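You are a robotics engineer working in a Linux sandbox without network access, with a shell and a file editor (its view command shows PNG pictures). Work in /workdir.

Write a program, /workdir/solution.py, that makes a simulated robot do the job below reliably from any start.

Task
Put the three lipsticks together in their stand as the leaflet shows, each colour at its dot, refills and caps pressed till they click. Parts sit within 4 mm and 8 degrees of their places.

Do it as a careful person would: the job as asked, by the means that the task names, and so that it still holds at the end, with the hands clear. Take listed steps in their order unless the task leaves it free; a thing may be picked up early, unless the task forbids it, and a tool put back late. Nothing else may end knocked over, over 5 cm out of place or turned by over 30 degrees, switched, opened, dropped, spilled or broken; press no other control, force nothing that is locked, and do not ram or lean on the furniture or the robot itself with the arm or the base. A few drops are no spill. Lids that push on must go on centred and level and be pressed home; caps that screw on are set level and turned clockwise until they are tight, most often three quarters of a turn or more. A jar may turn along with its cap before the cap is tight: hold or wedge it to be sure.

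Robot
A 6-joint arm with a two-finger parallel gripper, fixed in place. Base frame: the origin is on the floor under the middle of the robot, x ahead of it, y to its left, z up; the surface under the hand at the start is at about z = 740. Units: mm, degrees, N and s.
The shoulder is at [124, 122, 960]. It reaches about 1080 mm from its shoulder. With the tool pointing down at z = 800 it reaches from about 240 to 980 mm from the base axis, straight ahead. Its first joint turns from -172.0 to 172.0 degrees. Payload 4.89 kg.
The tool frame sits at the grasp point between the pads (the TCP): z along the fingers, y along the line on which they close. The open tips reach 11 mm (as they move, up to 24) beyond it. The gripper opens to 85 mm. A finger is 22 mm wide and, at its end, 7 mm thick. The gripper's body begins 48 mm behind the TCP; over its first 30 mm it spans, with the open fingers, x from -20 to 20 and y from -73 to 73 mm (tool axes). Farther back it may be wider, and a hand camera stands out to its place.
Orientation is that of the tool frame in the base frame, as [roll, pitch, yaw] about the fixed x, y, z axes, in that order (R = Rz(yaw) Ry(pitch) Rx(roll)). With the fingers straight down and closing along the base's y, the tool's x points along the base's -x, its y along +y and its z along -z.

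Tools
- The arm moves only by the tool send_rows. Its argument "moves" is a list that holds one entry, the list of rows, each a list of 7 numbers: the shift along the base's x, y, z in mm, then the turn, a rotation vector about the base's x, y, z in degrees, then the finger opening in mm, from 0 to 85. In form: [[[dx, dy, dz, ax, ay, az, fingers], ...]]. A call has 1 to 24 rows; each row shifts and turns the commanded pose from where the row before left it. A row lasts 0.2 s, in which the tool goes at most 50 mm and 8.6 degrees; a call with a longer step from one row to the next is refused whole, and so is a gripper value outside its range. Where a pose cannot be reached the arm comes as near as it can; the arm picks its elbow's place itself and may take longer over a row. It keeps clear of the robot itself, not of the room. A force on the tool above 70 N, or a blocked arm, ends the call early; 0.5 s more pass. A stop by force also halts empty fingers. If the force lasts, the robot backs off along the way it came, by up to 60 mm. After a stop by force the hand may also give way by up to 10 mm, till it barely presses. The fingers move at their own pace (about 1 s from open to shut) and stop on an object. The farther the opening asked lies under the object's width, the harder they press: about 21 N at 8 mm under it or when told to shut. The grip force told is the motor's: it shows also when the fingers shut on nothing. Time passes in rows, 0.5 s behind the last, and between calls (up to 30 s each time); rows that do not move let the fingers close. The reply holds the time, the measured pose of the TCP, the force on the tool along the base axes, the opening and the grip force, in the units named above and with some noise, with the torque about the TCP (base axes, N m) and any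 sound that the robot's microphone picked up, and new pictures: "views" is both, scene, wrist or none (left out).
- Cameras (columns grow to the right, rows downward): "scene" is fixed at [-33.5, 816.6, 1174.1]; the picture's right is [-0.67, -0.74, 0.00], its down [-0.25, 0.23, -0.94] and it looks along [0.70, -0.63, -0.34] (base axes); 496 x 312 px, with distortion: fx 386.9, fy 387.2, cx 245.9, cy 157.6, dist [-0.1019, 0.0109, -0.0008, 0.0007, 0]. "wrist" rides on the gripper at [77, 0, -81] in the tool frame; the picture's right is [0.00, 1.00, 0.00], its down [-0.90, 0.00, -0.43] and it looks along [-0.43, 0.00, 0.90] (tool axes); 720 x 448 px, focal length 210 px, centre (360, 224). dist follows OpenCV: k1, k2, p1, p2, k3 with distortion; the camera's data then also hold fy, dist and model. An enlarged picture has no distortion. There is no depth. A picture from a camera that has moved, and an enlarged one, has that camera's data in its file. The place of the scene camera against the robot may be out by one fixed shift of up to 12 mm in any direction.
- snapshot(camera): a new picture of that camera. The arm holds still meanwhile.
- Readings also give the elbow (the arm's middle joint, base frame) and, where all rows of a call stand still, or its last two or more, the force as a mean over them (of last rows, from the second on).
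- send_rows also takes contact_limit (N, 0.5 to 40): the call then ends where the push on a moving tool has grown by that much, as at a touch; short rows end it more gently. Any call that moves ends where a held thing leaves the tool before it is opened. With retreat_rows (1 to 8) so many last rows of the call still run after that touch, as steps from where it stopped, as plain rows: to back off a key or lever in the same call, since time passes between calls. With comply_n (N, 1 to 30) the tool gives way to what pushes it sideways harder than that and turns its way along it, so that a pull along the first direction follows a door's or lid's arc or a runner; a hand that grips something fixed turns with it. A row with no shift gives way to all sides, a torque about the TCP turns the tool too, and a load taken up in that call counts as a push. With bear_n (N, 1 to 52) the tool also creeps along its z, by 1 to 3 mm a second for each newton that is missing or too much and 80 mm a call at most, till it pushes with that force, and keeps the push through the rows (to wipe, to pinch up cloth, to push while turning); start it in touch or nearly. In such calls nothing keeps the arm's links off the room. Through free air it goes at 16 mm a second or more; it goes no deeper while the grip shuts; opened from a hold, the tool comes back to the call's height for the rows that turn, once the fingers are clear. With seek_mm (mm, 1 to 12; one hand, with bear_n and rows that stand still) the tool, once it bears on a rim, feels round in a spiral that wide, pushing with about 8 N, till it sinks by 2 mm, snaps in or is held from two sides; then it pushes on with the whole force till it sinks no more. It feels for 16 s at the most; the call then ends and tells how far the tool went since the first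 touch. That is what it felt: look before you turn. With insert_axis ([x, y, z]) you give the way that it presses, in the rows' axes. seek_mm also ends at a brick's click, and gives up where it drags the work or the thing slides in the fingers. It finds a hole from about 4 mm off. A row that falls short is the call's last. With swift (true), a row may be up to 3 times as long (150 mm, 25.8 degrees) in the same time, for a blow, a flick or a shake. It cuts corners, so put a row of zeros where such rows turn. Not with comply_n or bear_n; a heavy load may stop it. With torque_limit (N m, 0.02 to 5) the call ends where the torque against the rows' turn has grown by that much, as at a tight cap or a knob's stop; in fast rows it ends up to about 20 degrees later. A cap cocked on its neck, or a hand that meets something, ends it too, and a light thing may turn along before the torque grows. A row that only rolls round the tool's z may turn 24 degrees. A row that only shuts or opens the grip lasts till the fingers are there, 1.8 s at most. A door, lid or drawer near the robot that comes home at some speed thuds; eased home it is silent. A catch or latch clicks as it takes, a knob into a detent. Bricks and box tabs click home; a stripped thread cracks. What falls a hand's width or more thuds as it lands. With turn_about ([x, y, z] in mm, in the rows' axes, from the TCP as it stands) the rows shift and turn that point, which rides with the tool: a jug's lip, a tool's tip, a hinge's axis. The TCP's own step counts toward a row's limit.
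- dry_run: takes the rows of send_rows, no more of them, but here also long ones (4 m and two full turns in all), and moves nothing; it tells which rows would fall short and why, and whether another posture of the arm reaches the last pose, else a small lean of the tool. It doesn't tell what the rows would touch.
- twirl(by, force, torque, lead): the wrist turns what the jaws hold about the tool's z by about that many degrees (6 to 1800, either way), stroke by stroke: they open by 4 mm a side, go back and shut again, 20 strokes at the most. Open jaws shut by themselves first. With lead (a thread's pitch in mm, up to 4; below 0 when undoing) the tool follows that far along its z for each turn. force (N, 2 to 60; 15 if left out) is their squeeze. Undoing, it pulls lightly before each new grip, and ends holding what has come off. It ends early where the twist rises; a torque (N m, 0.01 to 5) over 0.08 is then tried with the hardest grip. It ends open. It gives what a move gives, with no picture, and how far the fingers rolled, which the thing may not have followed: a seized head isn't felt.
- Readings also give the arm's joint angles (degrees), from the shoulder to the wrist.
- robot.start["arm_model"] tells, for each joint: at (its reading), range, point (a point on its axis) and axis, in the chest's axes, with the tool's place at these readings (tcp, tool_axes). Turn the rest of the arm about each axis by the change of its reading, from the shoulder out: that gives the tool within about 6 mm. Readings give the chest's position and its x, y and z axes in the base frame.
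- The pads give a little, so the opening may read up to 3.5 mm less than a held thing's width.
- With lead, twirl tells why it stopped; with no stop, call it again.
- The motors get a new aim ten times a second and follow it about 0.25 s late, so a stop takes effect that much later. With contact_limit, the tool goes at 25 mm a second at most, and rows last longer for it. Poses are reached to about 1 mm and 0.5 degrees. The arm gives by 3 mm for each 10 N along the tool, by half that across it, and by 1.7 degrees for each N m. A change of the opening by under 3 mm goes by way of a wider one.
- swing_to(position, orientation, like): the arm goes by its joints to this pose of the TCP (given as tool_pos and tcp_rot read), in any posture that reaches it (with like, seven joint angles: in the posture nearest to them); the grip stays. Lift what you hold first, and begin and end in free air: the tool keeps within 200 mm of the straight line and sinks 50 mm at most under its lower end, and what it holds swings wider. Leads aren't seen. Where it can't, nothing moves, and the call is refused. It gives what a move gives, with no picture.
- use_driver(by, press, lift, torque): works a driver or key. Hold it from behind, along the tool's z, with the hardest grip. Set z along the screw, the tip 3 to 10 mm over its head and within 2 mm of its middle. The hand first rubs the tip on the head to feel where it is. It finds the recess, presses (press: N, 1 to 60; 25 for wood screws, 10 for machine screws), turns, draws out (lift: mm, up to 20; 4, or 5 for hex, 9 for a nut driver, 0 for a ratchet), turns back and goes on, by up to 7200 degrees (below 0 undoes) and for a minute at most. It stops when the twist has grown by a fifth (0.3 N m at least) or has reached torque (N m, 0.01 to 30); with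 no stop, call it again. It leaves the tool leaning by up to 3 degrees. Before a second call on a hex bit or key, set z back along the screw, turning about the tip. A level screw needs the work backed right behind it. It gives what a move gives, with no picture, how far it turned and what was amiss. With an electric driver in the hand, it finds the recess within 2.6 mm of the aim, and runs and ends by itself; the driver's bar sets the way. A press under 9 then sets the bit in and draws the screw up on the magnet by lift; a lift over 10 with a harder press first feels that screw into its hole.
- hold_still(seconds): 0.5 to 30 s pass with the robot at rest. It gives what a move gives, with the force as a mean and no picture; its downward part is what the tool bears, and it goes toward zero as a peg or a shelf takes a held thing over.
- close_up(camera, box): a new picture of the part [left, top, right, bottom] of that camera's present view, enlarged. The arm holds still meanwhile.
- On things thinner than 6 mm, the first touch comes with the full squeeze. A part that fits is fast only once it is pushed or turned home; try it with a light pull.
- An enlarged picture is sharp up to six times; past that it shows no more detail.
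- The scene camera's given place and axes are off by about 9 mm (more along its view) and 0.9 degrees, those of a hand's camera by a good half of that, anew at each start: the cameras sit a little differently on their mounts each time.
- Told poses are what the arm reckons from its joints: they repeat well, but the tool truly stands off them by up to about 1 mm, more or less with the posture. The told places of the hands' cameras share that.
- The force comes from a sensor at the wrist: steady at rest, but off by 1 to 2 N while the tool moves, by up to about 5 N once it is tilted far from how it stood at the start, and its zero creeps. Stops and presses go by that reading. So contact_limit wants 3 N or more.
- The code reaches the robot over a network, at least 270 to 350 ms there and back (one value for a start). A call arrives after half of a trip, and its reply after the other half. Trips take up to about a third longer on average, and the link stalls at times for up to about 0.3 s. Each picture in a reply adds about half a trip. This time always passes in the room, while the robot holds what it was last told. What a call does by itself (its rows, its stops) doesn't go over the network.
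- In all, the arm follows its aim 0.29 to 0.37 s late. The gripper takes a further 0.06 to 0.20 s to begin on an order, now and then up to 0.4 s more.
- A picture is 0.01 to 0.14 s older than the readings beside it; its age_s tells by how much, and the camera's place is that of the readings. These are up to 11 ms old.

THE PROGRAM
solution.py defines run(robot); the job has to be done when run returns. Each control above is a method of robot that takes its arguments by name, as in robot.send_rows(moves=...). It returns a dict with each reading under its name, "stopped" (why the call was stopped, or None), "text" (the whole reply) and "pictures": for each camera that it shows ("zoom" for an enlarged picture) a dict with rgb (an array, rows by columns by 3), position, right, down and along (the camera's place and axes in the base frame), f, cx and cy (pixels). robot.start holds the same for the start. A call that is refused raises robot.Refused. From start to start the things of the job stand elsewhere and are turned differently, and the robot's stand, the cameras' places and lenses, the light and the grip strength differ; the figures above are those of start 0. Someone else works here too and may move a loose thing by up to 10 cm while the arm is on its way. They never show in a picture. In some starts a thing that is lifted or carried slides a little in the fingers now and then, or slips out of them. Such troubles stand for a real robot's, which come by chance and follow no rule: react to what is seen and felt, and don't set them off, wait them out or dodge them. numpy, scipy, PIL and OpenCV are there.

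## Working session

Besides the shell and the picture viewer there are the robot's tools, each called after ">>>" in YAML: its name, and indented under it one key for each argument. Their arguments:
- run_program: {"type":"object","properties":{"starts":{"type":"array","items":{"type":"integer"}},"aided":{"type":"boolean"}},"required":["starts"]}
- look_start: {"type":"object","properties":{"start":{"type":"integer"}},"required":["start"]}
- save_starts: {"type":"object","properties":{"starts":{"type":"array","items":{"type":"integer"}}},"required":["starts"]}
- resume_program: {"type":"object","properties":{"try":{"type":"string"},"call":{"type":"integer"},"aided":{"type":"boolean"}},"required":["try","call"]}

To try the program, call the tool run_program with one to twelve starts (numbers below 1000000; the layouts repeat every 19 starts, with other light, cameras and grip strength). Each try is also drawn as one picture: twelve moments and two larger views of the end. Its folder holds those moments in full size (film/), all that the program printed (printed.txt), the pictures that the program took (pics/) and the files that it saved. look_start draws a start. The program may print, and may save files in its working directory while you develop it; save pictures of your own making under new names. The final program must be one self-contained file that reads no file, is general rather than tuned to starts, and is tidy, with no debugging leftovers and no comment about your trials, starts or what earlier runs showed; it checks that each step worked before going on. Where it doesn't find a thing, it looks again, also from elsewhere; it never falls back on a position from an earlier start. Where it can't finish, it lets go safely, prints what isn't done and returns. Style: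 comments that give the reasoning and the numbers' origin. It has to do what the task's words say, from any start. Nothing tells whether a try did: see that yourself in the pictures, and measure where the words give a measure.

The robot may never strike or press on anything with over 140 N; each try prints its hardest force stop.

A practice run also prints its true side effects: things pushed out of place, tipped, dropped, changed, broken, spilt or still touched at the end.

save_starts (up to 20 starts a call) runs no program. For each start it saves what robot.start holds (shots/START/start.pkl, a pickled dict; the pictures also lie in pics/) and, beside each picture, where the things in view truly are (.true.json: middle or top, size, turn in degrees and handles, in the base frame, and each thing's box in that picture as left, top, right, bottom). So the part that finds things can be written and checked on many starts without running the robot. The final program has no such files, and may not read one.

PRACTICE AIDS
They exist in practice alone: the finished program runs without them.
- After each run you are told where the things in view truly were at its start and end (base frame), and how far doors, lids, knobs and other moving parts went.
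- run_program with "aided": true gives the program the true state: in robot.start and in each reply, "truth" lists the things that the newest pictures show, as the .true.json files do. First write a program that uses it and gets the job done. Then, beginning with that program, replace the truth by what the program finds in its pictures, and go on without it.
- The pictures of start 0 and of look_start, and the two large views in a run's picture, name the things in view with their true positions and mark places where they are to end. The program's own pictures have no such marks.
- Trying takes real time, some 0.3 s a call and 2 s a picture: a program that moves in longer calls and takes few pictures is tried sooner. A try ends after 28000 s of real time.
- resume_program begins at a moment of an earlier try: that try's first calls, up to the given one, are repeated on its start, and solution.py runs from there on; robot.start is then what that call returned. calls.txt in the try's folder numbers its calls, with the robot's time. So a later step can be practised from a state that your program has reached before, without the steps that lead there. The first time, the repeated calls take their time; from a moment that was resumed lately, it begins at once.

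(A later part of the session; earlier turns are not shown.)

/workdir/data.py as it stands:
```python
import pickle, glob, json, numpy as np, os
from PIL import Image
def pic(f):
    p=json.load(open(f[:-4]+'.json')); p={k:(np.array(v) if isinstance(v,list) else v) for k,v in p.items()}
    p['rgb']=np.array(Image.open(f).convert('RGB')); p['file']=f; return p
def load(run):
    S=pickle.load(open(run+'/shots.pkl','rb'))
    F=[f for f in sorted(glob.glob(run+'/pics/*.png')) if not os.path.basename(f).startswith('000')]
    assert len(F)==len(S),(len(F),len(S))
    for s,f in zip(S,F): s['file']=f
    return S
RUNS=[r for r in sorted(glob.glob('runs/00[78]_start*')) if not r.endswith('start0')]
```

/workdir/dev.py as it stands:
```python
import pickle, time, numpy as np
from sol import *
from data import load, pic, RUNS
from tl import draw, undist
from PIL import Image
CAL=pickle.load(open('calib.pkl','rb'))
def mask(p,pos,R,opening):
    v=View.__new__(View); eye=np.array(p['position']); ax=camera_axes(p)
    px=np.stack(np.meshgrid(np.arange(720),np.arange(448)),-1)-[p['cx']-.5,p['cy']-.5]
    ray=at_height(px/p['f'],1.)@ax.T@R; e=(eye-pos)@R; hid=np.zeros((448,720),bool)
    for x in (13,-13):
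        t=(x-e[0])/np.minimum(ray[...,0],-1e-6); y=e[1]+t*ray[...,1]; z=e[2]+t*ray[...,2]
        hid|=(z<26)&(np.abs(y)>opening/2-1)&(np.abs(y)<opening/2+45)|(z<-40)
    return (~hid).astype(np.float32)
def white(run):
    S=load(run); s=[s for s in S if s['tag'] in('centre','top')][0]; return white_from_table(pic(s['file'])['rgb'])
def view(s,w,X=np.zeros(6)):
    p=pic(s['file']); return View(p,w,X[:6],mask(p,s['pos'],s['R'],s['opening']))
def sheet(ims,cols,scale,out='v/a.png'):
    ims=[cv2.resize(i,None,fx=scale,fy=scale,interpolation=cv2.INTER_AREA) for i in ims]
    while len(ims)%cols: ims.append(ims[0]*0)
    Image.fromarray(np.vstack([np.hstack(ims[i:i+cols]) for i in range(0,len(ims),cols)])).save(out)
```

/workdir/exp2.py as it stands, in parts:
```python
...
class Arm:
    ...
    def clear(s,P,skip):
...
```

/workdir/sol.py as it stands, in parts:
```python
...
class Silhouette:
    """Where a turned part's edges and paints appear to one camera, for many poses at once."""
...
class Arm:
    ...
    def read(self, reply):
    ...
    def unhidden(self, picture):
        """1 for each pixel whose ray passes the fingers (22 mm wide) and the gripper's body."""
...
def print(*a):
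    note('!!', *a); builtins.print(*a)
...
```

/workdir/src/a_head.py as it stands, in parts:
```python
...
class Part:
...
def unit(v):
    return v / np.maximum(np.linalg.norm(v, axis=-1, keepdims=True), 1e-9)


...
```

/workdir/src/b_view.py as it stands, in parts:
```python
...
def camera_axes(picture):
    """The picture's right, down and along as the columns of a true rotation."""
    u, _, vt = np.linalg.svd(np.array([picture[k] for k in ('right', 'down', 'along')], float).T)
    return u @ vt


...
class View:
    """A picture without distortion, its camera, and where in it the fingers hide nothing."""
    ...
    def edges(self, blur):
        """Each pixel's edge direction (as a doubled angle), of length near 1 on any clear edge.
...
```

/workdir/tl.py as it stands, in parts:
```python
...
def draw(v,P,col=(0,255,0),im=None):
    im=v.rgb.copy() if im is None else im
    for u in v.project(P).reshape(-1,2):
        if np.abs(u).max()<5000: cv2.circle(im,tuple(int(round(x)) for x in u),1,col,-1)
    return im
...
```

View /workdir/v/a.png

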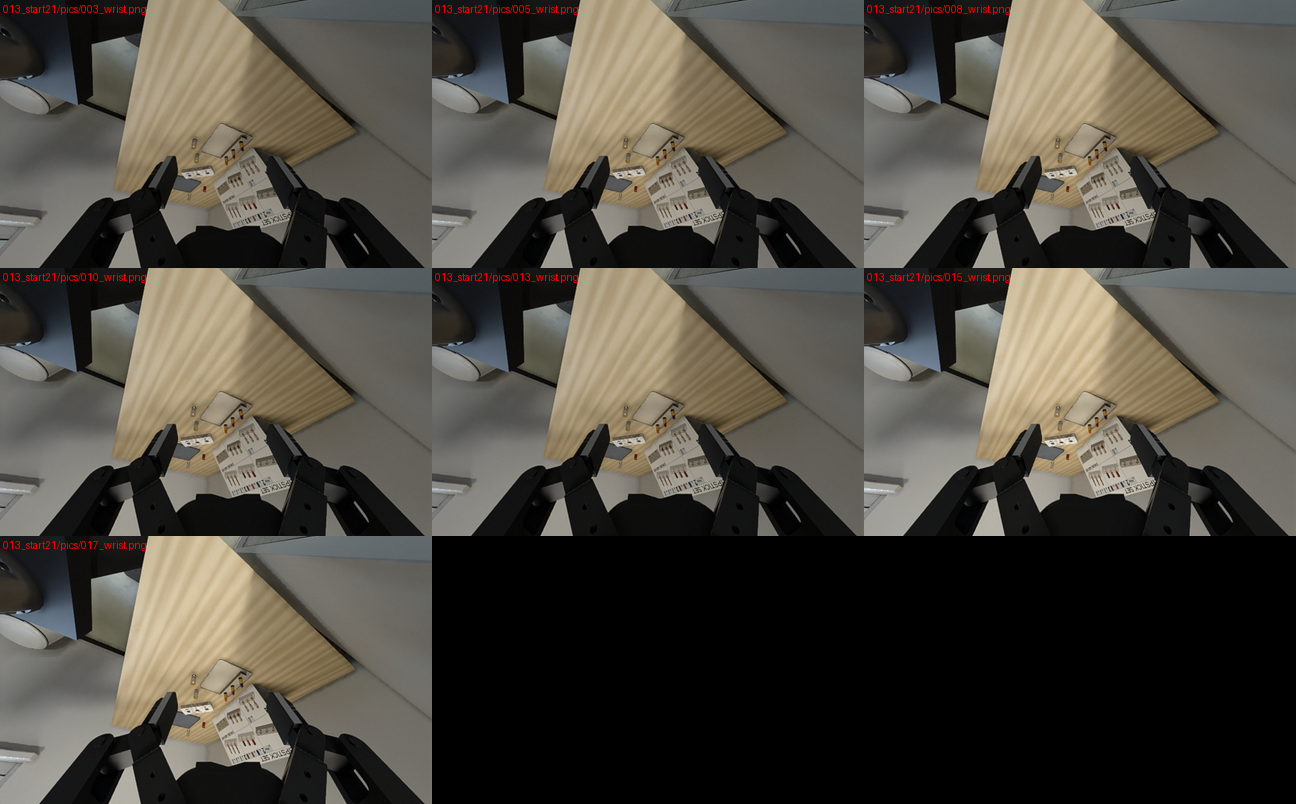

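```bash
cd /workdir; cut -c1-220 runs/013_start21/log.txt | head -8; head -c 1800 runs/013_start21/calls.txt; echo; grep -n -A32 'grip 21.70' runs/013_start19/log.txt | cut -c1-150; ls runs/013_start19/pics | sed -n '1,6p'; ls runs/013_start19/
```

```text
  #1 send 1.20 [-154.1, 448.1, 1070.0] F [-0.3, -0.1, -0.4] o 85.30   
  #2 send 3.30 [-143.8, 427.3, 1070.0] F [-0.6, 0.1, 0.3] o 85.30   
  #3 snap
  #4 send 4.90 [-143.8, 427.4, 1070.0] F [-0.9, 0.1, 0.5] o 85.30   
  #5 snap
  #6 send 6.60 [-143.8, 427.4, 1070.0] F [-0.8, 0.2, 0.3] o 85.30   
  #7 snap
leaflet [356.   655.5   46.88] 0.24
1 1.2 s send_rows
2 3.3 s send_rows
3 3.6 s snapshot
4 4.9 s send_rows
5 5.2 s snapshot
6 6.6 s send_rows
7 6.9 s snapshot
8 9.0 s send_rows
9 9.3 s snapshot
10 10.7 s send_rows
11 11.0 s snapshot
12 12.3 s send_rows
13 12.7 s snapshot
14 14.0 s send_rows
15 14.3 s snapshot

124:grip 21.70 [ 0.18 -0.01 45.8 ]
125-choose 24.73 0.00 -0.20
126-  #73 send 127.40 [580.3, -105.3, 899.8] F [0.0, -0.1, -0.3] o 21.70   
127-  #74 send 130.40 [471.9, 226.0, 900.1] F [-0.1, 0.5, -0.1] o 21.70   
128-  #75 clos
129-stand 2 [ 0.36 -0.07 -0.21]
130-  #76 clos
131-hold < case [471.77 227.86 854.31]  s=0.24> [-1.12  1.37 -0.  ]
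132-SLID < case [474.96 227.45 845.47] [0.13 0.06 0.99] s=0.32> [-3.76 -0.58  8.81] [-0.14 -0.   -0.99]
133-  #77 send 133.60 [462.8, 222.1, 829.5] F [-0.7, -0.3, 0.5] o 21.70   
134-  #78 clos
135-hold < case [473.5  226.67 776.04]  s=0.28> [ 0.12 -0.19 -0.02]
136-  #79 send 135.80 [462.1, 221.7, 824.3] F [-0.5, -0.3, 0.3] o 21.70   
137-miss [-0.43 -0.29]
138-  #80 send 137.10 [463.1, 222.0, 821.1] F [-0.5, -0.1, 0.1] o 21.70   
139-miss [1.02 0.15]
140-  #81 send 138.50 [461.7, 222.9, 820.2] F [-0.4, 0.3, 0.4] o 21.70   
141-miss [-0.69  0.46]
142-  #82 send 140.70 [462.3, 222.0, 810.2] F [-0.6, -0.1, 0.2] o 21.70  stopped in row 6: the force on the tool changed by as much as was asked; the 
143-INSERT case red 8.63  stopped in row 6: the force on the tool changed by as much as was asked; the commanded pose now lies on the row's line, as f
144-  #83 send 142.10 [462.1, 221.9, 829.8] F [-0.2, 0.4, 0.6] o 21.70   
145-  #84 clos
146-hold < case [472.92 227.68 776.34]  s=0.25> [-0.68  0.44  0.1 ]
147-SLID < case [469.65 225.73 778.45] [0.03 0.01 1.  ] s=0.29> [ 2.77  0.34 -2.56] [-0.18 -0.   -0.98]
148-  #85 send 144.30 [462.9, 222.1, 822.5] F [-1.0, 0.4, 0.3] o 21.70   
149-miss [-0.25 -0.19]
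150-  #86 send 145.70 [464.1, 222.5, 818.3] F [-0.9, -0.1, 0.8] o 21.70   
151-miss [0.87 0.16]
152-  #87 send 147.10 [463.0, 222.1, 817.4] F [-1.0, 0.0, 0.3] o 21.70   
153-miss [-0.71 -0.29]
154-  #88 send 148.90 [463.5, 222.3, 810.2] F [-1.4, 0.0, 1.4] o 21.70  stopped in row 5: the force on the tool changed by as much as was asked; the c
155-INSERT case red 11.12  stopped in row 5: the force on the tool changed by as much as was asked; the commanded pose now lies on the row's line, as 
156-  #89 send 150.30 [462.5, 221.9, 827.4] F [-0.6, -0.1, 0.1] o 21.70   
--
339:grip 21.70 [-0.18  0.15 47.5 ]
340-choose 26.86 0.00 -0.00
341-  #192 send 312.90 [687.5, 37.6, 899.5] F [0.2, 0.4, 0.0] o 21.70   
342-  #193 send 315.60 [573.2, 271.5, 901.2] F [0.1, -0.5, 0.5] o 21.70   
343-  #194 clos
344-stand 2 [-0.32  0.14 -0.08]
345-  #195 clos
346-hold < cap [573.54 270.57 853.7 ]  s=0.48> [ 0.31 -1.06 -0.  ]
347-  #196 send 318.60 [572.0, 271.8, 880.8] F [-0.1, 0.0, 0.5] o 21.70   
348-  #197 clos
349-hold < cap [572.25 271.04 833.3 ]  s=0.48> [ 0.    0.19 -0.  ]
350-  #198 send 320.80 [572.1, 273.0, 876.6] F [0.0, 0.3, 0.2] o 21.70   
351-miss [-0.28  0.69]
352-  #199 send 322.10 [572.8, 271.7, 873.5] F [0.4, 0.4, 0.6] o 21.70   
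353-miss [ 0.42 -0.61]
354-  #200 send 323.50 [572.3, 273.1, 871.4] F [0.3, 0.0, 0.6] o 21.70   
355-miss [0.11 0.43]
356-  #201 send 327.70 [572.6, 272.8, 831.8] F [-0.6, -0.2, 5.7] o 21.70 snap  {'contact_limit': 8}
357-INSERT cap purple -0.20 snap None
358-  #202 send 329.80 [572.7, 272.8, 832.0] F [0.0, 0.1, 0.8] o 36.50   
359-  #203 send 331.40 [572.0, 272.5, 897.7] F [0.1, 0.5, 0.3] o 36.50   
360-  #204 clos
361-seated <clear cap [572.39 272.42 784.5 ]  s=0.37> [-0.25  0.88  0.  ]
362-choose 38.63 0.00 0
363-  #205 send 334.40 [509.6, 404.0, 899.5] F [0.7, 0.1, 0.5] o 40.50   
364-  #206 clos
365-see <clear cap [509.46 403.27 740.  ]  s=0.37> [ 0.   -0.62  0.  ]
366-  #207 send 337.00 [510.1, 402.8, 818.1] F [0.2, 0.2, 1.0] o 40.50   
367-  #208 clos
368-see <clear cap [509.46 402.9  740.  ]  s=0.44> [ 0.   -0.38  0.  ]
369-floor 738.88
370-  #209 send 340.50 [509.6, 403.3, 787.5] F [0.0, 0.1, 0.8] o 40.50   {'contact_limit': 4}
371-  #210 send 342.30 [509.6, 403.3, 787.6] F [0.3, 0.0, 1.0] o 21.70   
372:grip 21.70 [ 0.24 -0.25 47.6 ]
373-choose 23.50 0.00 -0.10
374-  #211 send 344.10 [508.9, 403.1, 900.2] F [0.1, -0.3, 0.4] o 21.70   
375-  #212 send 346.10 [522.9, 249.5, 899.7] F [-0.2, 0.3, 0.4] o 21.70   
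376-  #213 clos
377-stand 3 [ 0.09 -0.05 -0.04]
378-  #214 clos
379-hold < cap [522.77 248.84 852.1 ]  s=0.48> [ 0.19 -0.44  0.  ]
380-  #215 send 349.00 [522.4, 250.3, 881.6] F [0.3, 0.5, 1.4] o 21.70   
381-  #216 clos
382-hold < cap [522.66 249.71 834.  ]  s=0.44> [-0.37 -0.13 -0.  ]
383-  #217 send 351.10 [522.5, 249.1, 876.6] F [0.3, 0.5, 0.6] o 21.70   
384-miss [ 0.16 -0.23]
385-  #218 send 352.50 [522.3, 250.0, 873.7] F [0.1, 0.8, 0.9] o 21.70   
386-miss [-0.18  0.03]
387-  #219 send 356.70 [522.3, 250.3, 832.1] F [0.2, 0.7, 1.5] o 21.70 snap stopped in row 16: the force on the tool changed by as much as was asked; 
388-INSERT cap orange 0.00 snap stopped in row 16: the force on the tool changed by as much as was asked; the commanded pose now lies on the row's lin
389-  #220 send 358.10 [522.3, 250.3, 832.1] F [0.2, 0.5, 0.9] o 36.90   
390-  #221 send 359.60 [522.3, 250.2, 899.8] F [0.2, 0.4, 0.6] o 36.90   
391-  #222 clos
392-seated <clear cap [521.98 249.89 784.5 ]  s=0.27> [-0.5   0.75  0.  ]
393-choose 145.01 0.00 0
394-  #223 send 363.10 [509.5, 502.6, 900.0] F [0.2, 0.2, 1.3] o 40.90   
395-  #224 clos
396-see <clear cap [508.94 500.75 740.  ]  s=0.37> [-0.5  -1.12  0.  ]
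397-  #225 send 365.60 [509.3, 500.2, 817.6] F [-0.1, 0.3, 0.5] o 40.90   
398-  #226 clos
399-see <clear cap [508.81 500.5  740.  ]  s=0.43> [-0.12 -0.25  0.  ]
400-floor 738.88
401-  #227 send 369.20 [509.3, 500.3, 787.0] F [0.1, 0.0, 1.3] o 40.90   {'contact_limit': 4}
402-  #228 send 371.10 [509.2, 500.3, 787.1] F [0.4, 0.4, 1.3] o 21.70   
403:grip 21.70 [ 0.15  0.46 47.1 ]
404-choose 23.76 0.00 0.10
405-  #229 send 372.90 [508.7, 500.4, 900.0] F [0.0, -0.2, 0.2] o 21.70   
406-  #230 send 375.40 [471.9, 226.9, 899.6] F [-0.1, 0.5, 0.9] o 21.70   
407-  #231 clos
408-stand 2 [ 0.19 -0.33 -0.05]
409-  #232 clos
410-hold < cap [472.32 226.82 852.5 ]  s=0.48> [-0.56 -0.44  0.  ]
411-  #233 send 378.50 [471.8, 225.7, 881.6] F [0.1, 0.2, 0.7] o 21.70   
412-  #234 clos
413-hold < cap [472.23 225.48 834.5 ]  s=0.45> [ 0.06 -0.12 -0.  ]
414-  #235 send 380.70 [471.9, 226.9, 875.8] F [0.0, 0.1, 0.8] o 21.70   
415-miss [ 0.55 -0.1 ]
416-  #236 send 382.00 [472.0, 227.1, 872.7] F [-0.3, 1.2, 0.5] o 21.70   
417-miss [0.08 0.26]
418-  #237 send 383.40 [471.5, 227.1, 871.4] F [-0.1, 0.6, 0.5] o 21.70   
419-miss [-0.05  0.46]
420-  #238 send 387.60 [471.8, 227.3, 831.7] F [-0.3, 0.4, 1.7] o 21.70 snap stopped in row 16: the force on the tool changed by as much as was asked;
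421-INSERT cap red 0.10 snap stopped in row 16: the force on the tool changed by as much as was asked; the commanded pose now lies on the row's line, 
422-  #239 send 389.10 [471.8, 227.3, 831.6] F [-0.1, 0.3, 1.2] o 36.50   
423-  #240 send 390.60 [471.3, 227.4, 900.0] F [-0.2, 0.4, 0.2] o 36.50   
424-  #241 clos
425-seated <clear cap [471.88 226.8  784.5 ]  s=0.17> [-0.5   0.25  0.  ]
426-!! red cap: it is not seen in its seat
427-  #242 send 393.20 [471.4, 227.4, 899.9] F [-0.4, 0.5, 0.5] o 40.50   
428-  #243 send 394.60 [471.4, 227.4, 899.9] F [-0.3, 0.7, 0.7] o 40.50   
429-  #244 send 396.80 [413.1, 232.9, 1050.1] F [0.2, 0.6, 0.8] o 85.10   
430-  #245 clos
431-  #246 send 400.60 [445.7, 173.0, 1050.3] F [0.3, 0.7, 1.0] o 85.10   
432-  #247 clos
433-  #248 send 403.40 [349.9, 158.8, 1049.7] F [0.2, 0.6, 0.7] o 85.10   
434-  #249 clos
435-matches
000_scene.json
000_scene.png
000_wrist.json
000_wrist.png
003_wrist.json
003_wrist.png
calls.txt
film
film.png
log.txt
pics
printed.txt
shots.pkl
solution.py
```

```bash
cd /workdir; cat >> dev.py <<'E'
import glob, os, types
class Run:
    def __init__(s,path):
        s.path=path; s.d=pickle.load(open(path+'/shots.pkl','rb'))
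        F=[f for f in sorted(glob.glob(path+'/pics/*.png'),key=lambda f:int(os.path.basename(f).split('_')[0])) if not os.path.basename(f).startswith('000')]
        F=F[len(F)-len(s.d['shots']):]
        s.shots={h['n']:dict(h,file=f) for h,f in zip(s.d['shots'],F)}
        s.start=pickle.load(open('shots/0/start.pkl','rb'))
    def arm(s,n):
        h=s.shots[n]; a=Arm(types.SimpleNamespace(start=s.start)); a.read(dict(tool_pos=h['pos'],tcp_rot=h['rot'],opening=h['opening'])); a.white=s.d['white']; a.mount_error=s.d['X']; return a
    def view(s,n):
        a=s.arm(n); p=pic(s.shots[n]['file']); return View(p,a.white,a.mount_error,a.unhidden(p))
    def rgb(s,n):
        im=pic(s.shots[n]['file'])['rgb'].copy(); cv2.putText(im,str(n),(8,30),0,1,(0,255,0),2); return im
def outline(v,p,sunk=0,im=None,col=(0,255,0)):
    got=[]; o=v.edge_match
    v.edge_match=lambda P,T,b:(got.append(P),o(P,T,b))[1]
    w=Silhouette(v,p,p.foot[None],p.axis,sunk).edges(1)[2]; del v.edge_match
    return draw(v,got[0][0][w[0]>.3],col,im)
E
cat > t.py <<'E'
from dev import *
R=Run('runs/013_start19'); print([n for n in R.shots if 60<n<135])
N=[n for n in R.shots if 75<n<135]
v=R.view(76); a=outline(v,Part('case','',np.array([474.96,227.45,845.47]),unit(np.array([.13,.06,.99]))))
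sheet([a,R.rgb(75),(v.rgb*(.3+.7*v.clear[...,None])).astype(np.uint8)]+[R.rgb(n) for n in (78,84,N[4],N[-4],232,241)],3,.7)
E
python3 t.py
```

```text
[66, 68, 70, 75, 76, 78, 84, 90, 96, 103, 104, 106, 111, 117, 122, 129, 131, 133]
```

View /workdir/v/a.png

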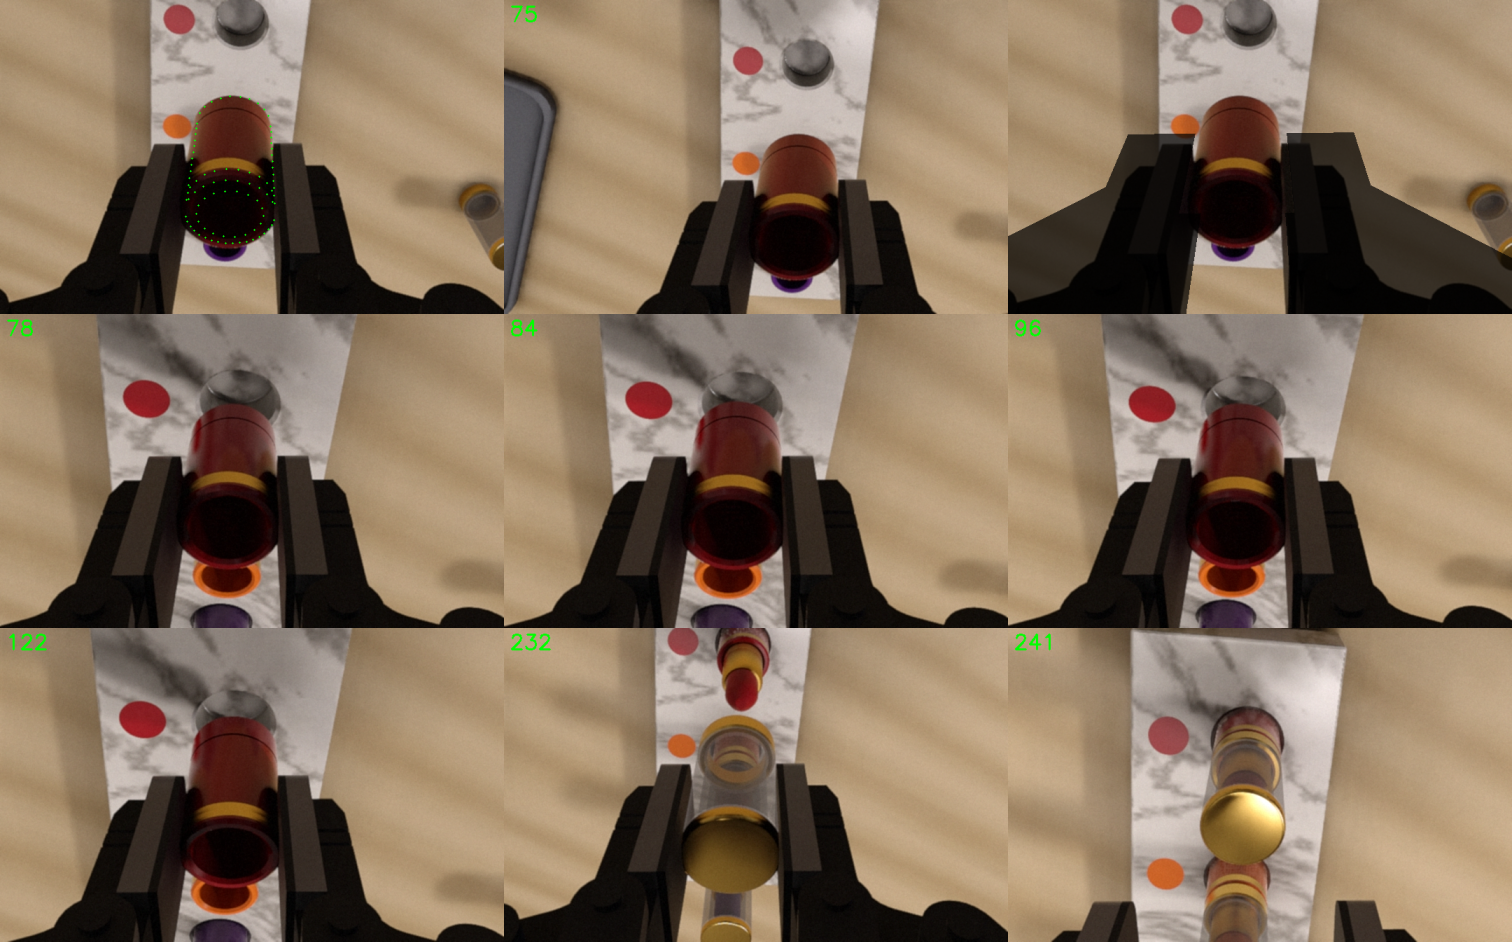

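```bash
cd /workdir; cat > t.py <<'E'
from dev import *
R=Run('runs/013_start19'); E=[];A=[]
nom=np.array([[0,1,0],[-.9026,0,-.4305],[-.4305,0,.9026]]).T
import json
for n,h in R.shots.items():
    p=json.load(open(h['file'][:-4]+'.json')); rot=Rotation.from_euler('xyz',h['rot'],degrees=True).as_matrix()
    E.append((np.array(p['position'])-h['pos'])@rot); A.append(Rotation.from_matrix(rot.T@camera_axes(p)@nom.T).as_rotvec(degrees=True))
print(p); print(np.mean(E,0),np.std(E,0),np.mean(A,0).round(3)*10,np.std(A,0)*10)
E=[];A=[]
for s in range(79):
    st=pickle.load(open(f'shots/{s}/start.pkl','rb')); p=st['pictures']['wrist']; rot=Rotation.from_euler('xyz',st['tcp_rot'],degrees=True).as_matrix()
    E.append((np.array(p['position'])-st['tool_pos'])@rot); A.append(Rotation.from_matrix(rot.T@camera_axes(p)@nom.T).as_rotvec(degrees=True))
print(np.mean(E,0),np.std(E,0),np.mean(A,0).round(3)*10,np.std(A,0)*10)
E
python3 t.py
cat > solution.py <<'E'
import numpy as np
def run(robot):
    out=open('log.txt','w')
    def send(rows,**k):
        r=robot.send_rows(moves=[rows],views='none',**k); return r
    r=send([[0,0,-20,0,0,0,85]]*3+[[0]*6+[85]])
    p0=np.array(r['tool_pos']); aim=p0.copy()
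    for kind,d,k in (('z3',[0,0,-3],{}),('z3lim',[0,0,3],dict(contact_limit=8)),('xy',[2,1,0],{}),('z10',[0,0,-10],{})):
        E=[]
        for i in range(10):
            s=1 if kind!='z10' or i%2 else -1
            r=send([[s*x for x in d]+[0,0,0,85]]+[[0]*6+[85]],**k); aim+=s*np.array(d); E.append([*(r['tool_pos']-aim),*((np.array(r['tcp_rot'])+90)%180-90)])
        print(kind,np.round(E,1).T.tolist(),file=out)
    E=[]
    for i in range(5):
        r=send([[0]*6+[85]]); E.append([*(r['tool_pos']-aim),*((np.array(r['tcp_rot'])+90)%180-90)])
    print('still',np.round(E,1).T.tolist(),file=out)
    print(r['text'],file=out)
    from scipy.spatial.transform import Rotation as R
    def tool(yaw, lean): return R.from_euler('yz', (-lean, yaw), degrees=True).as_matrix() @ np.diag([-1.0, 1, -1])
    rots=[tool(65*t,35*t) for t in np.linspace(0,1,11)]
    rows=[[2,-4,5,*R.from_matrix(b@a.T).as_rotvec(degrees=True).tolist(),85] for a,b in zip(rots,rots[1:])]
    print(robot.dry_run(moves=[rows])['text'],file=out)
    r=send(rows); print(r['text'],r['stopped'],list(r),file=out)
E
```

```text
{'position': [655.0, 135.0, 1131.3], 'right': [0.9021, 0.4315, -0.0024], 'down': [0.3909, -0.8148, 0.4282], 'along': [0.1828, -0.3873, -0.9037], 'f': 355.1, 'cx': 109.8, 'cy': 379.7, 'age_s': 0.029}
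[ 77.2   -0.13 -81.15] [0.21 0.32 0.21] [ 0.08  0.05 -0.33] [0.42 0.5  0.55]
[ 76.92   0.07 -81.01] [0.36 0.31 0.21] [-0.01 -0.01 -0.01] [0.6  0.54 0.56]
```

>>> run_program:
  starts: [21]
  aided: true

```text
start 21: the program ran to its end; ended at 63 s after 48 calls; force stops 0; side effects: none; picture: runs/014_start21/film.png
truly, at the start (base frame, mm): lipstick stand middle [388.0, 640.0, 752.0], turned -42.0 degrees; red lipstick case middle [554.0, 777.0, 758.0], turned 134.0 degrees; orange lipstick case middle [397.0, 495.0, 758.0], turned 40.0 degrees; purple lipstick case middle [533.0, 514.0, 758.0], turned 127.0 degrees; red refill middle [110.0, 675.0, 777.0], turned -176.0 degrees; clear cap middle [167.0, 507.0, 762.0], turned 123.0 degrees; orange refill middle [170.0, 680.0, 777.0], turned -176.0 degrees; clear cap middle [255.0, 565.0, 762.0], turned 68.0 degrees; purple refill middle [50.0, 671.0, 777.0], turned -176.0 degrees; clear cap middle [737.0, 745.0, 762.0], turned -177.0 degrees; refill tray middle [113.0, 636.0, 751.0], turned 4.0 degrees
truly, at the end (base frame, mm): lipstick stand middle [388.0, 640.0, 752.0], turned -42.0 degrees; red lipstick case middle [554.0, 777.0, 758.0], turned 134.0 degrees; orange lipstick case middle [397.0, 495.0, 758.0], turned 40.0 degrees; purple lipstick case middle [533.0, 514.0, 758.0], turned 127.0 degrees; red refill middle [110.0, 675.0, 777.0], turned -176.0 degrees; clear cap middle [167.0, 507.0, 762.0], turned 123.0 degrees; orange refill middle [170.0, 680.0, 777.0], turned -176.0 degrees; clear cap middle [255.0, 565.0, 762.0], turned 68.0 degrees; purple refill middle [50.0, 671.0, 777.0], turned -176.0 degrees; clear cap middle [737.0, 745.0, 762.0], turned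 -177.0 degrees; refill tray middle [113.0, 636.0, 751.0], turned 4.0 degrees
```

```bash
cd /workdir; cat runs/014_start21/log.txt | cut -c1-900
```

```text
z3 [[-0.1, 0.1, -0.3, 0.1, -0.1, -0.1, 0.1, -0.1, 0.0, 0.0], [0.2, 0.1, 0.0, 0.1, 0.1, -0.1, 0.1, 0.2, -0.1, 0.0], [0.1, -0.1, -0.1, -0.3, -0.2, -0.2, 0.0, 0.2, 0.2, 0.2], [-0.1, -0.1, -0.1, -0.1, -0.1, -0.1, -0.1, -0.1, -0.1, -0.1], [0.0, 0.0, 0.0, 0.0, 0.0, 0.0, 0.0, 0.0, 0.0, 0.0], [0.0, 0.0, 0.0, 0.0, 0.0, 0.0, 0.0, 0.0, 0.0, 0.0]]
z3lim [[0.0, 0.2, 0.0, 0.0, 0.0, 0.1, 0.0, 0.0, 0.1, 0.0], [0.2, 0.0, 0.1, -0.1, -0.1, 0.0, 0.0, -0.2, 0.0, 0.1], [0.5, -0.6, -0.3, -0.3, -0.2, 0.0, -0.1, -0.2, 0.0, -0.1], [-0.1, -0.1, -0.1, -0.1, -0.1, -0.1, -0.1, -0.1, -0.1, -0.1], [0.0, 0.0, 0.0, 0.0, 0.0, 0.0, 0.0, 0.0, 0.0, 0.0], [0.0, 0.0, 0.0, 0.0, 0.0, 0.0, 0.0, 0.0, 0.0, 0.0]]
xy [[0.1, -0.3, -0.3, -0.1, -0.7, 0.2, 0.4, -0.2, 0.2, 0.0], [-0.4, -0.1, -0.3, -0.7, -0.4, 0.2, -0.1, 0.0, -0.1, -0.6], [-0.1, -0.2, -0.1, -0.1, -0.1, 0.1, 0.0, 0.0, -0.1, 0.1], [-0.1, -0.1, -0.1, -0.1, -0.1, -0.1, -0.1, -0.1, -0.1, -0.1], [0.0, 0.0, 0.0, 0.0, 0.0, 0.0, 0.0, 0.0, 0.0, 0.0], [0.0, 0.0, 0.0, 0.0, 0.0, 0.0, 0.0, 0.0, 0.0, 0.0]]
z10 [[0.2, 0.0, 0.1, 0.2, 0.0, -0.3, 0.0, 0.0, 0.0, 0.0], [-0.6, -0.8, -0.5, -0.6, -0.6, -0.4, -0.5, -0.8, -0.9, -0.8], [0.3, 0.6, -0.1, 0.1, 0.2, 0.2, 0.1, 0.4, 0.2, 0.5], [-0.1, -0.1, -0.1, -0.1, -0.1, -0.1, -0.1, -0.1, -0.1, -0.1], [0.0, 0.0, 0.0, 0.0, 0.0, 0.0, 0.0, 0.0, 0.0, 0.0], [0.0, 0.0, 0.0, 0.0, 0.0, 0.0, 0.0, 0.0, 0.0, 0.0]]
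still [[0.0, 0.0, 0.0, 0.0, 0.0], [-0.8, -0.8, -0.8, -0.8, -0.8], [0.6, 0.6, 0.5, 0.5, 0.5], [-0.1, -0.1, -0.1, -0.1, -0.1], [0.0, 0.0, 0.0, 0.0, 0.0], [0.0, 0.0, 0.0, 0.0, 0.0]]
clock: 59.6
tool_pos: [-134.1, 457.8, 983.6]
tcp_rot: [179.9, 0.0, -180.0]
wrist_force: [-0.3, 0.0, 0.6]
mean force: [-0.48, 0.02, 0.42]
torque: [0.0, -0.05, 0.0]
opening: 85.3
grip_force: 0.1
joint angles: [97.4, 2.7, 0.0, 111.2, 114.0, 90.0, 97.4]
elbow: [50.1, 18.9, 1385.2]
joints allow a turn about the tool's z of: [70.0, -270.0]
chest position: [-0.0, -0.1, 959.8]
chest axes: [[1.0, 0.0, 0.0], [0.0, 1.0, 0.0], [0.0, 0.0, 1.0]]
would fall short: row 8, 9, 10 (row 8: the arm would meet the robot's body; short by 7.0 mm and 7.0 degrees; no clear posture reaches the last pose from here; it does with the tool turned by [-10.0, -22.0, -17.0] degrees about the base axes)
clock: 62.7
tool_pos: [-120.8, 431.1, 1017.5]
tcp_rot: [179.9, 23.9, -135.8]
wrist_force: [-1.2, 0.2, 0.5]
torque: [-0.06, -0.1, -0.05]
opening: 85.3
grip_force: 0.2
joint angles: [107.0, -4.6, 0.0, 119.5, 126.5, 111.1, 60.5]
elbow: [63.1, -34.0, 1384.1]
out of reach, approached as far as the arm can: row 8 (row 8: the arm would meet the robot's body; short by 7.0 mm and 7.0 degrees)
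joints allow a turn about the tool's z of: [110.0, -230.0]
chest position: [-0.0, -0.1, 959.8]
chest axes: [[1.0, 0.0, 0.0], [0.0, 1.0, -0.0001], [0.0, 0.0001, 1.0]] None ['stopped', 'text', 'clock', 'tool_pos', 'tcp_rot', 'wrist_force', 'torque', 'opening', 'grip_force', 'joint angles', 'elbow', 'out of reach, approached as far as the arm can', "joints allow a turn about the tool's z of", 'chest position', 'chest axes', 'truth', 'pictures']
```

```bash
cd /workdir; cat > solution.py <<'E'
import numpy as np
from scipy.spatial.transform import Rotation as R
def tool(yaw, lean): return R.from_euler('yz', (-lean, yaw), degrees=True).as_matrix() @ np.diag([-1.0, 1, -1])
def run(robot):
    out=open('log.txt','w'); s=robot.start
    p0=np.array(s['tool_pos']); R0=R.from_euler('xyz',s['tcp_rot'],degrees=True).as_matrix()
    b0=np.degrees(np.arctan2(p0[1],p0[0]-60))
    def test(P):
        rows=[];p=p0;r=R0
        for b,rad,z,side,lean in P:
            q=np.array([60+rad*np.cos(np.radians(b)),rad*np.sin(np.radians(b)),z]); t=tool(b+side,lean)
            rows.append([*(q-p).tolist(),*R.from_matrix(t@r.T).as_rotvec(degrees=True).tolist(),85]); p,r=q,t
        return robot.dry_run(moves=[rows])
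    r=test([(b,500,1000,0,0) for b in range(115,181,5)]); print('bearing up',r['text'][:400],list(r),file=out)
    print('bearing down',test([(b,500,1000,0,0) for b in range(100,-150,-20)])['text'][:300],file=out)
    for b in (115,60,0):
      for side in (-80,-50,0,50,80):
        pre=[(bb,500,1070,0,0) for bb in np.linspace(115,b,3)]
        print(b,side,'lean',test(pre+[(b,450,1070,side,l) for l in range(0,61,5)])['text'][:130],file=out)
    for side in (-90,0,90):
      for z in (800,1050):
        pre=[(bb,500,1070,0,0) for bb in np.linspace(115,0,3)]
        print(side,z,'radius',test(pre+[(0,rr,z,side,0) for rr in range(500,150,-25)])['text'][:130],file=out)
E
```

```text
(no output)
```

>>> run_program:
  starts: [21]
  aided: true

```text
start 21: the program ran to its end; ended at 7 s after 23 calls; force stops 0; side effects: none; picture: runs/015_start21/film.png
truly, at the start (base frame, mm): lipstick stand middle [388.0, 640.0, 752.0], turned -42.0 degrees; red lipstick case middle [554.0, 777.0, 758.0], turned 134.0 degrees; orange lipstick case middle [397.0, 495.0, 758.0], turned 40.0 degrees; purple lipstick case middle [533.0, 514.0, 758.0], turned 127.0 degrees; red refill middle [110.0, 675.0, 777.0], turned -176.0 degrees; clear cap middle [167.0, 507.0, 762.0], turned 123.0 degrees; orange refill middle [170.0, 680.0, 777.0], turned -176.0 degrees; clear cap middle [255.0, 565.0, 762.0], turned 68.0 degrees; purple refill middle [50.0, 671.0, 777.0], turned -176.0 degrees; clear cap middle [737.0, 745.0, 762.0], turned -177.0 degrees; refill tray middle [113.0, 636.0, 751.0], turned 4.0 degrees
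truly, at the end (base frame, mm): lipstick stand middle [388.0, 640.0, 752.0], turned -42.0 degrees; red lipstick case middle [554.0, 777.0, 758.0], turned 134.0 degrees; orange lipstick case middle [397.0, 495.0, 758.0], turned 40.0 degrees; purple lipstick case middle [533.0, 514.0, 758.0], turned 127.0 degrees; red refill middle [110.0, 675.0, 777.0], turned -176.0 degrees; clear cap middle [167.0, 507.0, 762.0], turned 123.0 degrees; orange refill middle [170.0, 680.0, 777.0], turned -176.0 degrees; clear cap middle [255.0, 565.0, 762.0], turned 68.0 degrees; purple refill middle [50.0, 671.0, 777.0], turned -176.0 degrees; clear cap middle [737.0, 745.0, 762.0], turned -177.0 degrees; refill tray middle [113.0, 636.0, 751.0], turned 4.0 degrees
```

```bash
cd /workdir; cat runs/015_start21/log.txt | cut -c1-500
```

```text
bearing up would fall short: row 6, 7, 8, 9, 10, 11, 12, 13, 14 (row 6: the arm would meet the robot's body; short by 8.0 mm and 1.0 degrees; no clear posture reaches the last pose from here; it does with the tool turned by [-11.0, 11.0, 0.0] degrees about the base axes) ['stopped', 'text', 'would fall short', 'truth', 'pictures']
bearing down would fall short: row 11, 12, 13 (row 11: the arm would meet the robot's body; short by 9.0 mm and 1.0 degrees; another posture of the arm reaches the last pose)
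115 -80 lean would fall short: row 6, 7, 8, 9, 10, 11, 12, 13, 14, 15, 16 (row 6: the arm would meet the robot's body; short by 0.0 mm and 8.0 
115 -50 lean would fall short: row 5, 6, 7, 8, 9, 10, 11, 12, 13, 14, 15, 16 (row 5: the arm would meet the robot's body; short by 0.0 mm and 4
115 0 lean would fall short: row 5, 6, 7, 8, 9, 10, 11, 12, 13, 14, 15, 16 (row 5: the arm would meet the robot's body; short by 0.0 mm and 4
115 50 lean would fall short: row 6, 7, 8, 9, 10, 11, 12, 13, 14, 15, 16 (row 6: the arm would meet the robot's body; short by 0.0 mm and 7.0 
115 80 lean every row is in reach
60 -80 lean every row is in reach
60 -50 lean every row is in reach
60 0 lean would fall short: row 10, 11, 12, 13, 14, 15, 16 (row 10: the arm would meet the robot's body; short by 0.0 mm and 6.0 degrees; an
60 50 lean every row is in reach
60 80 lean every row is in reach
0 -80 lean every row is in reach
0 -50 lean every row is in reach
0 0 lean every row is in reach
0 50 lean every row is in reach
0 80 lean every row is in reach
-90 800 radius would fall short: row 14, 15, 16, 17 (row 14: the arm would meet the robot's body; short by 14.0 mm and 0.0 degrees; no clear post
-90 1050 radius every row is in reach
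0 800 radius would fall short: row 14, 15, 16, 17 (row 14: the arm would meet the robot's body; short by 14.0 mm and 0.0 degrees; no clear post
0 1050 radius every row is in reach
90 800 radius would fall short: row 14, 15, 16, 17 (row 14: the arm would meet the robot's body; short by 14.0 mm and 0.0 degrees; no clear post
90 1050 radius every row is in reach
```

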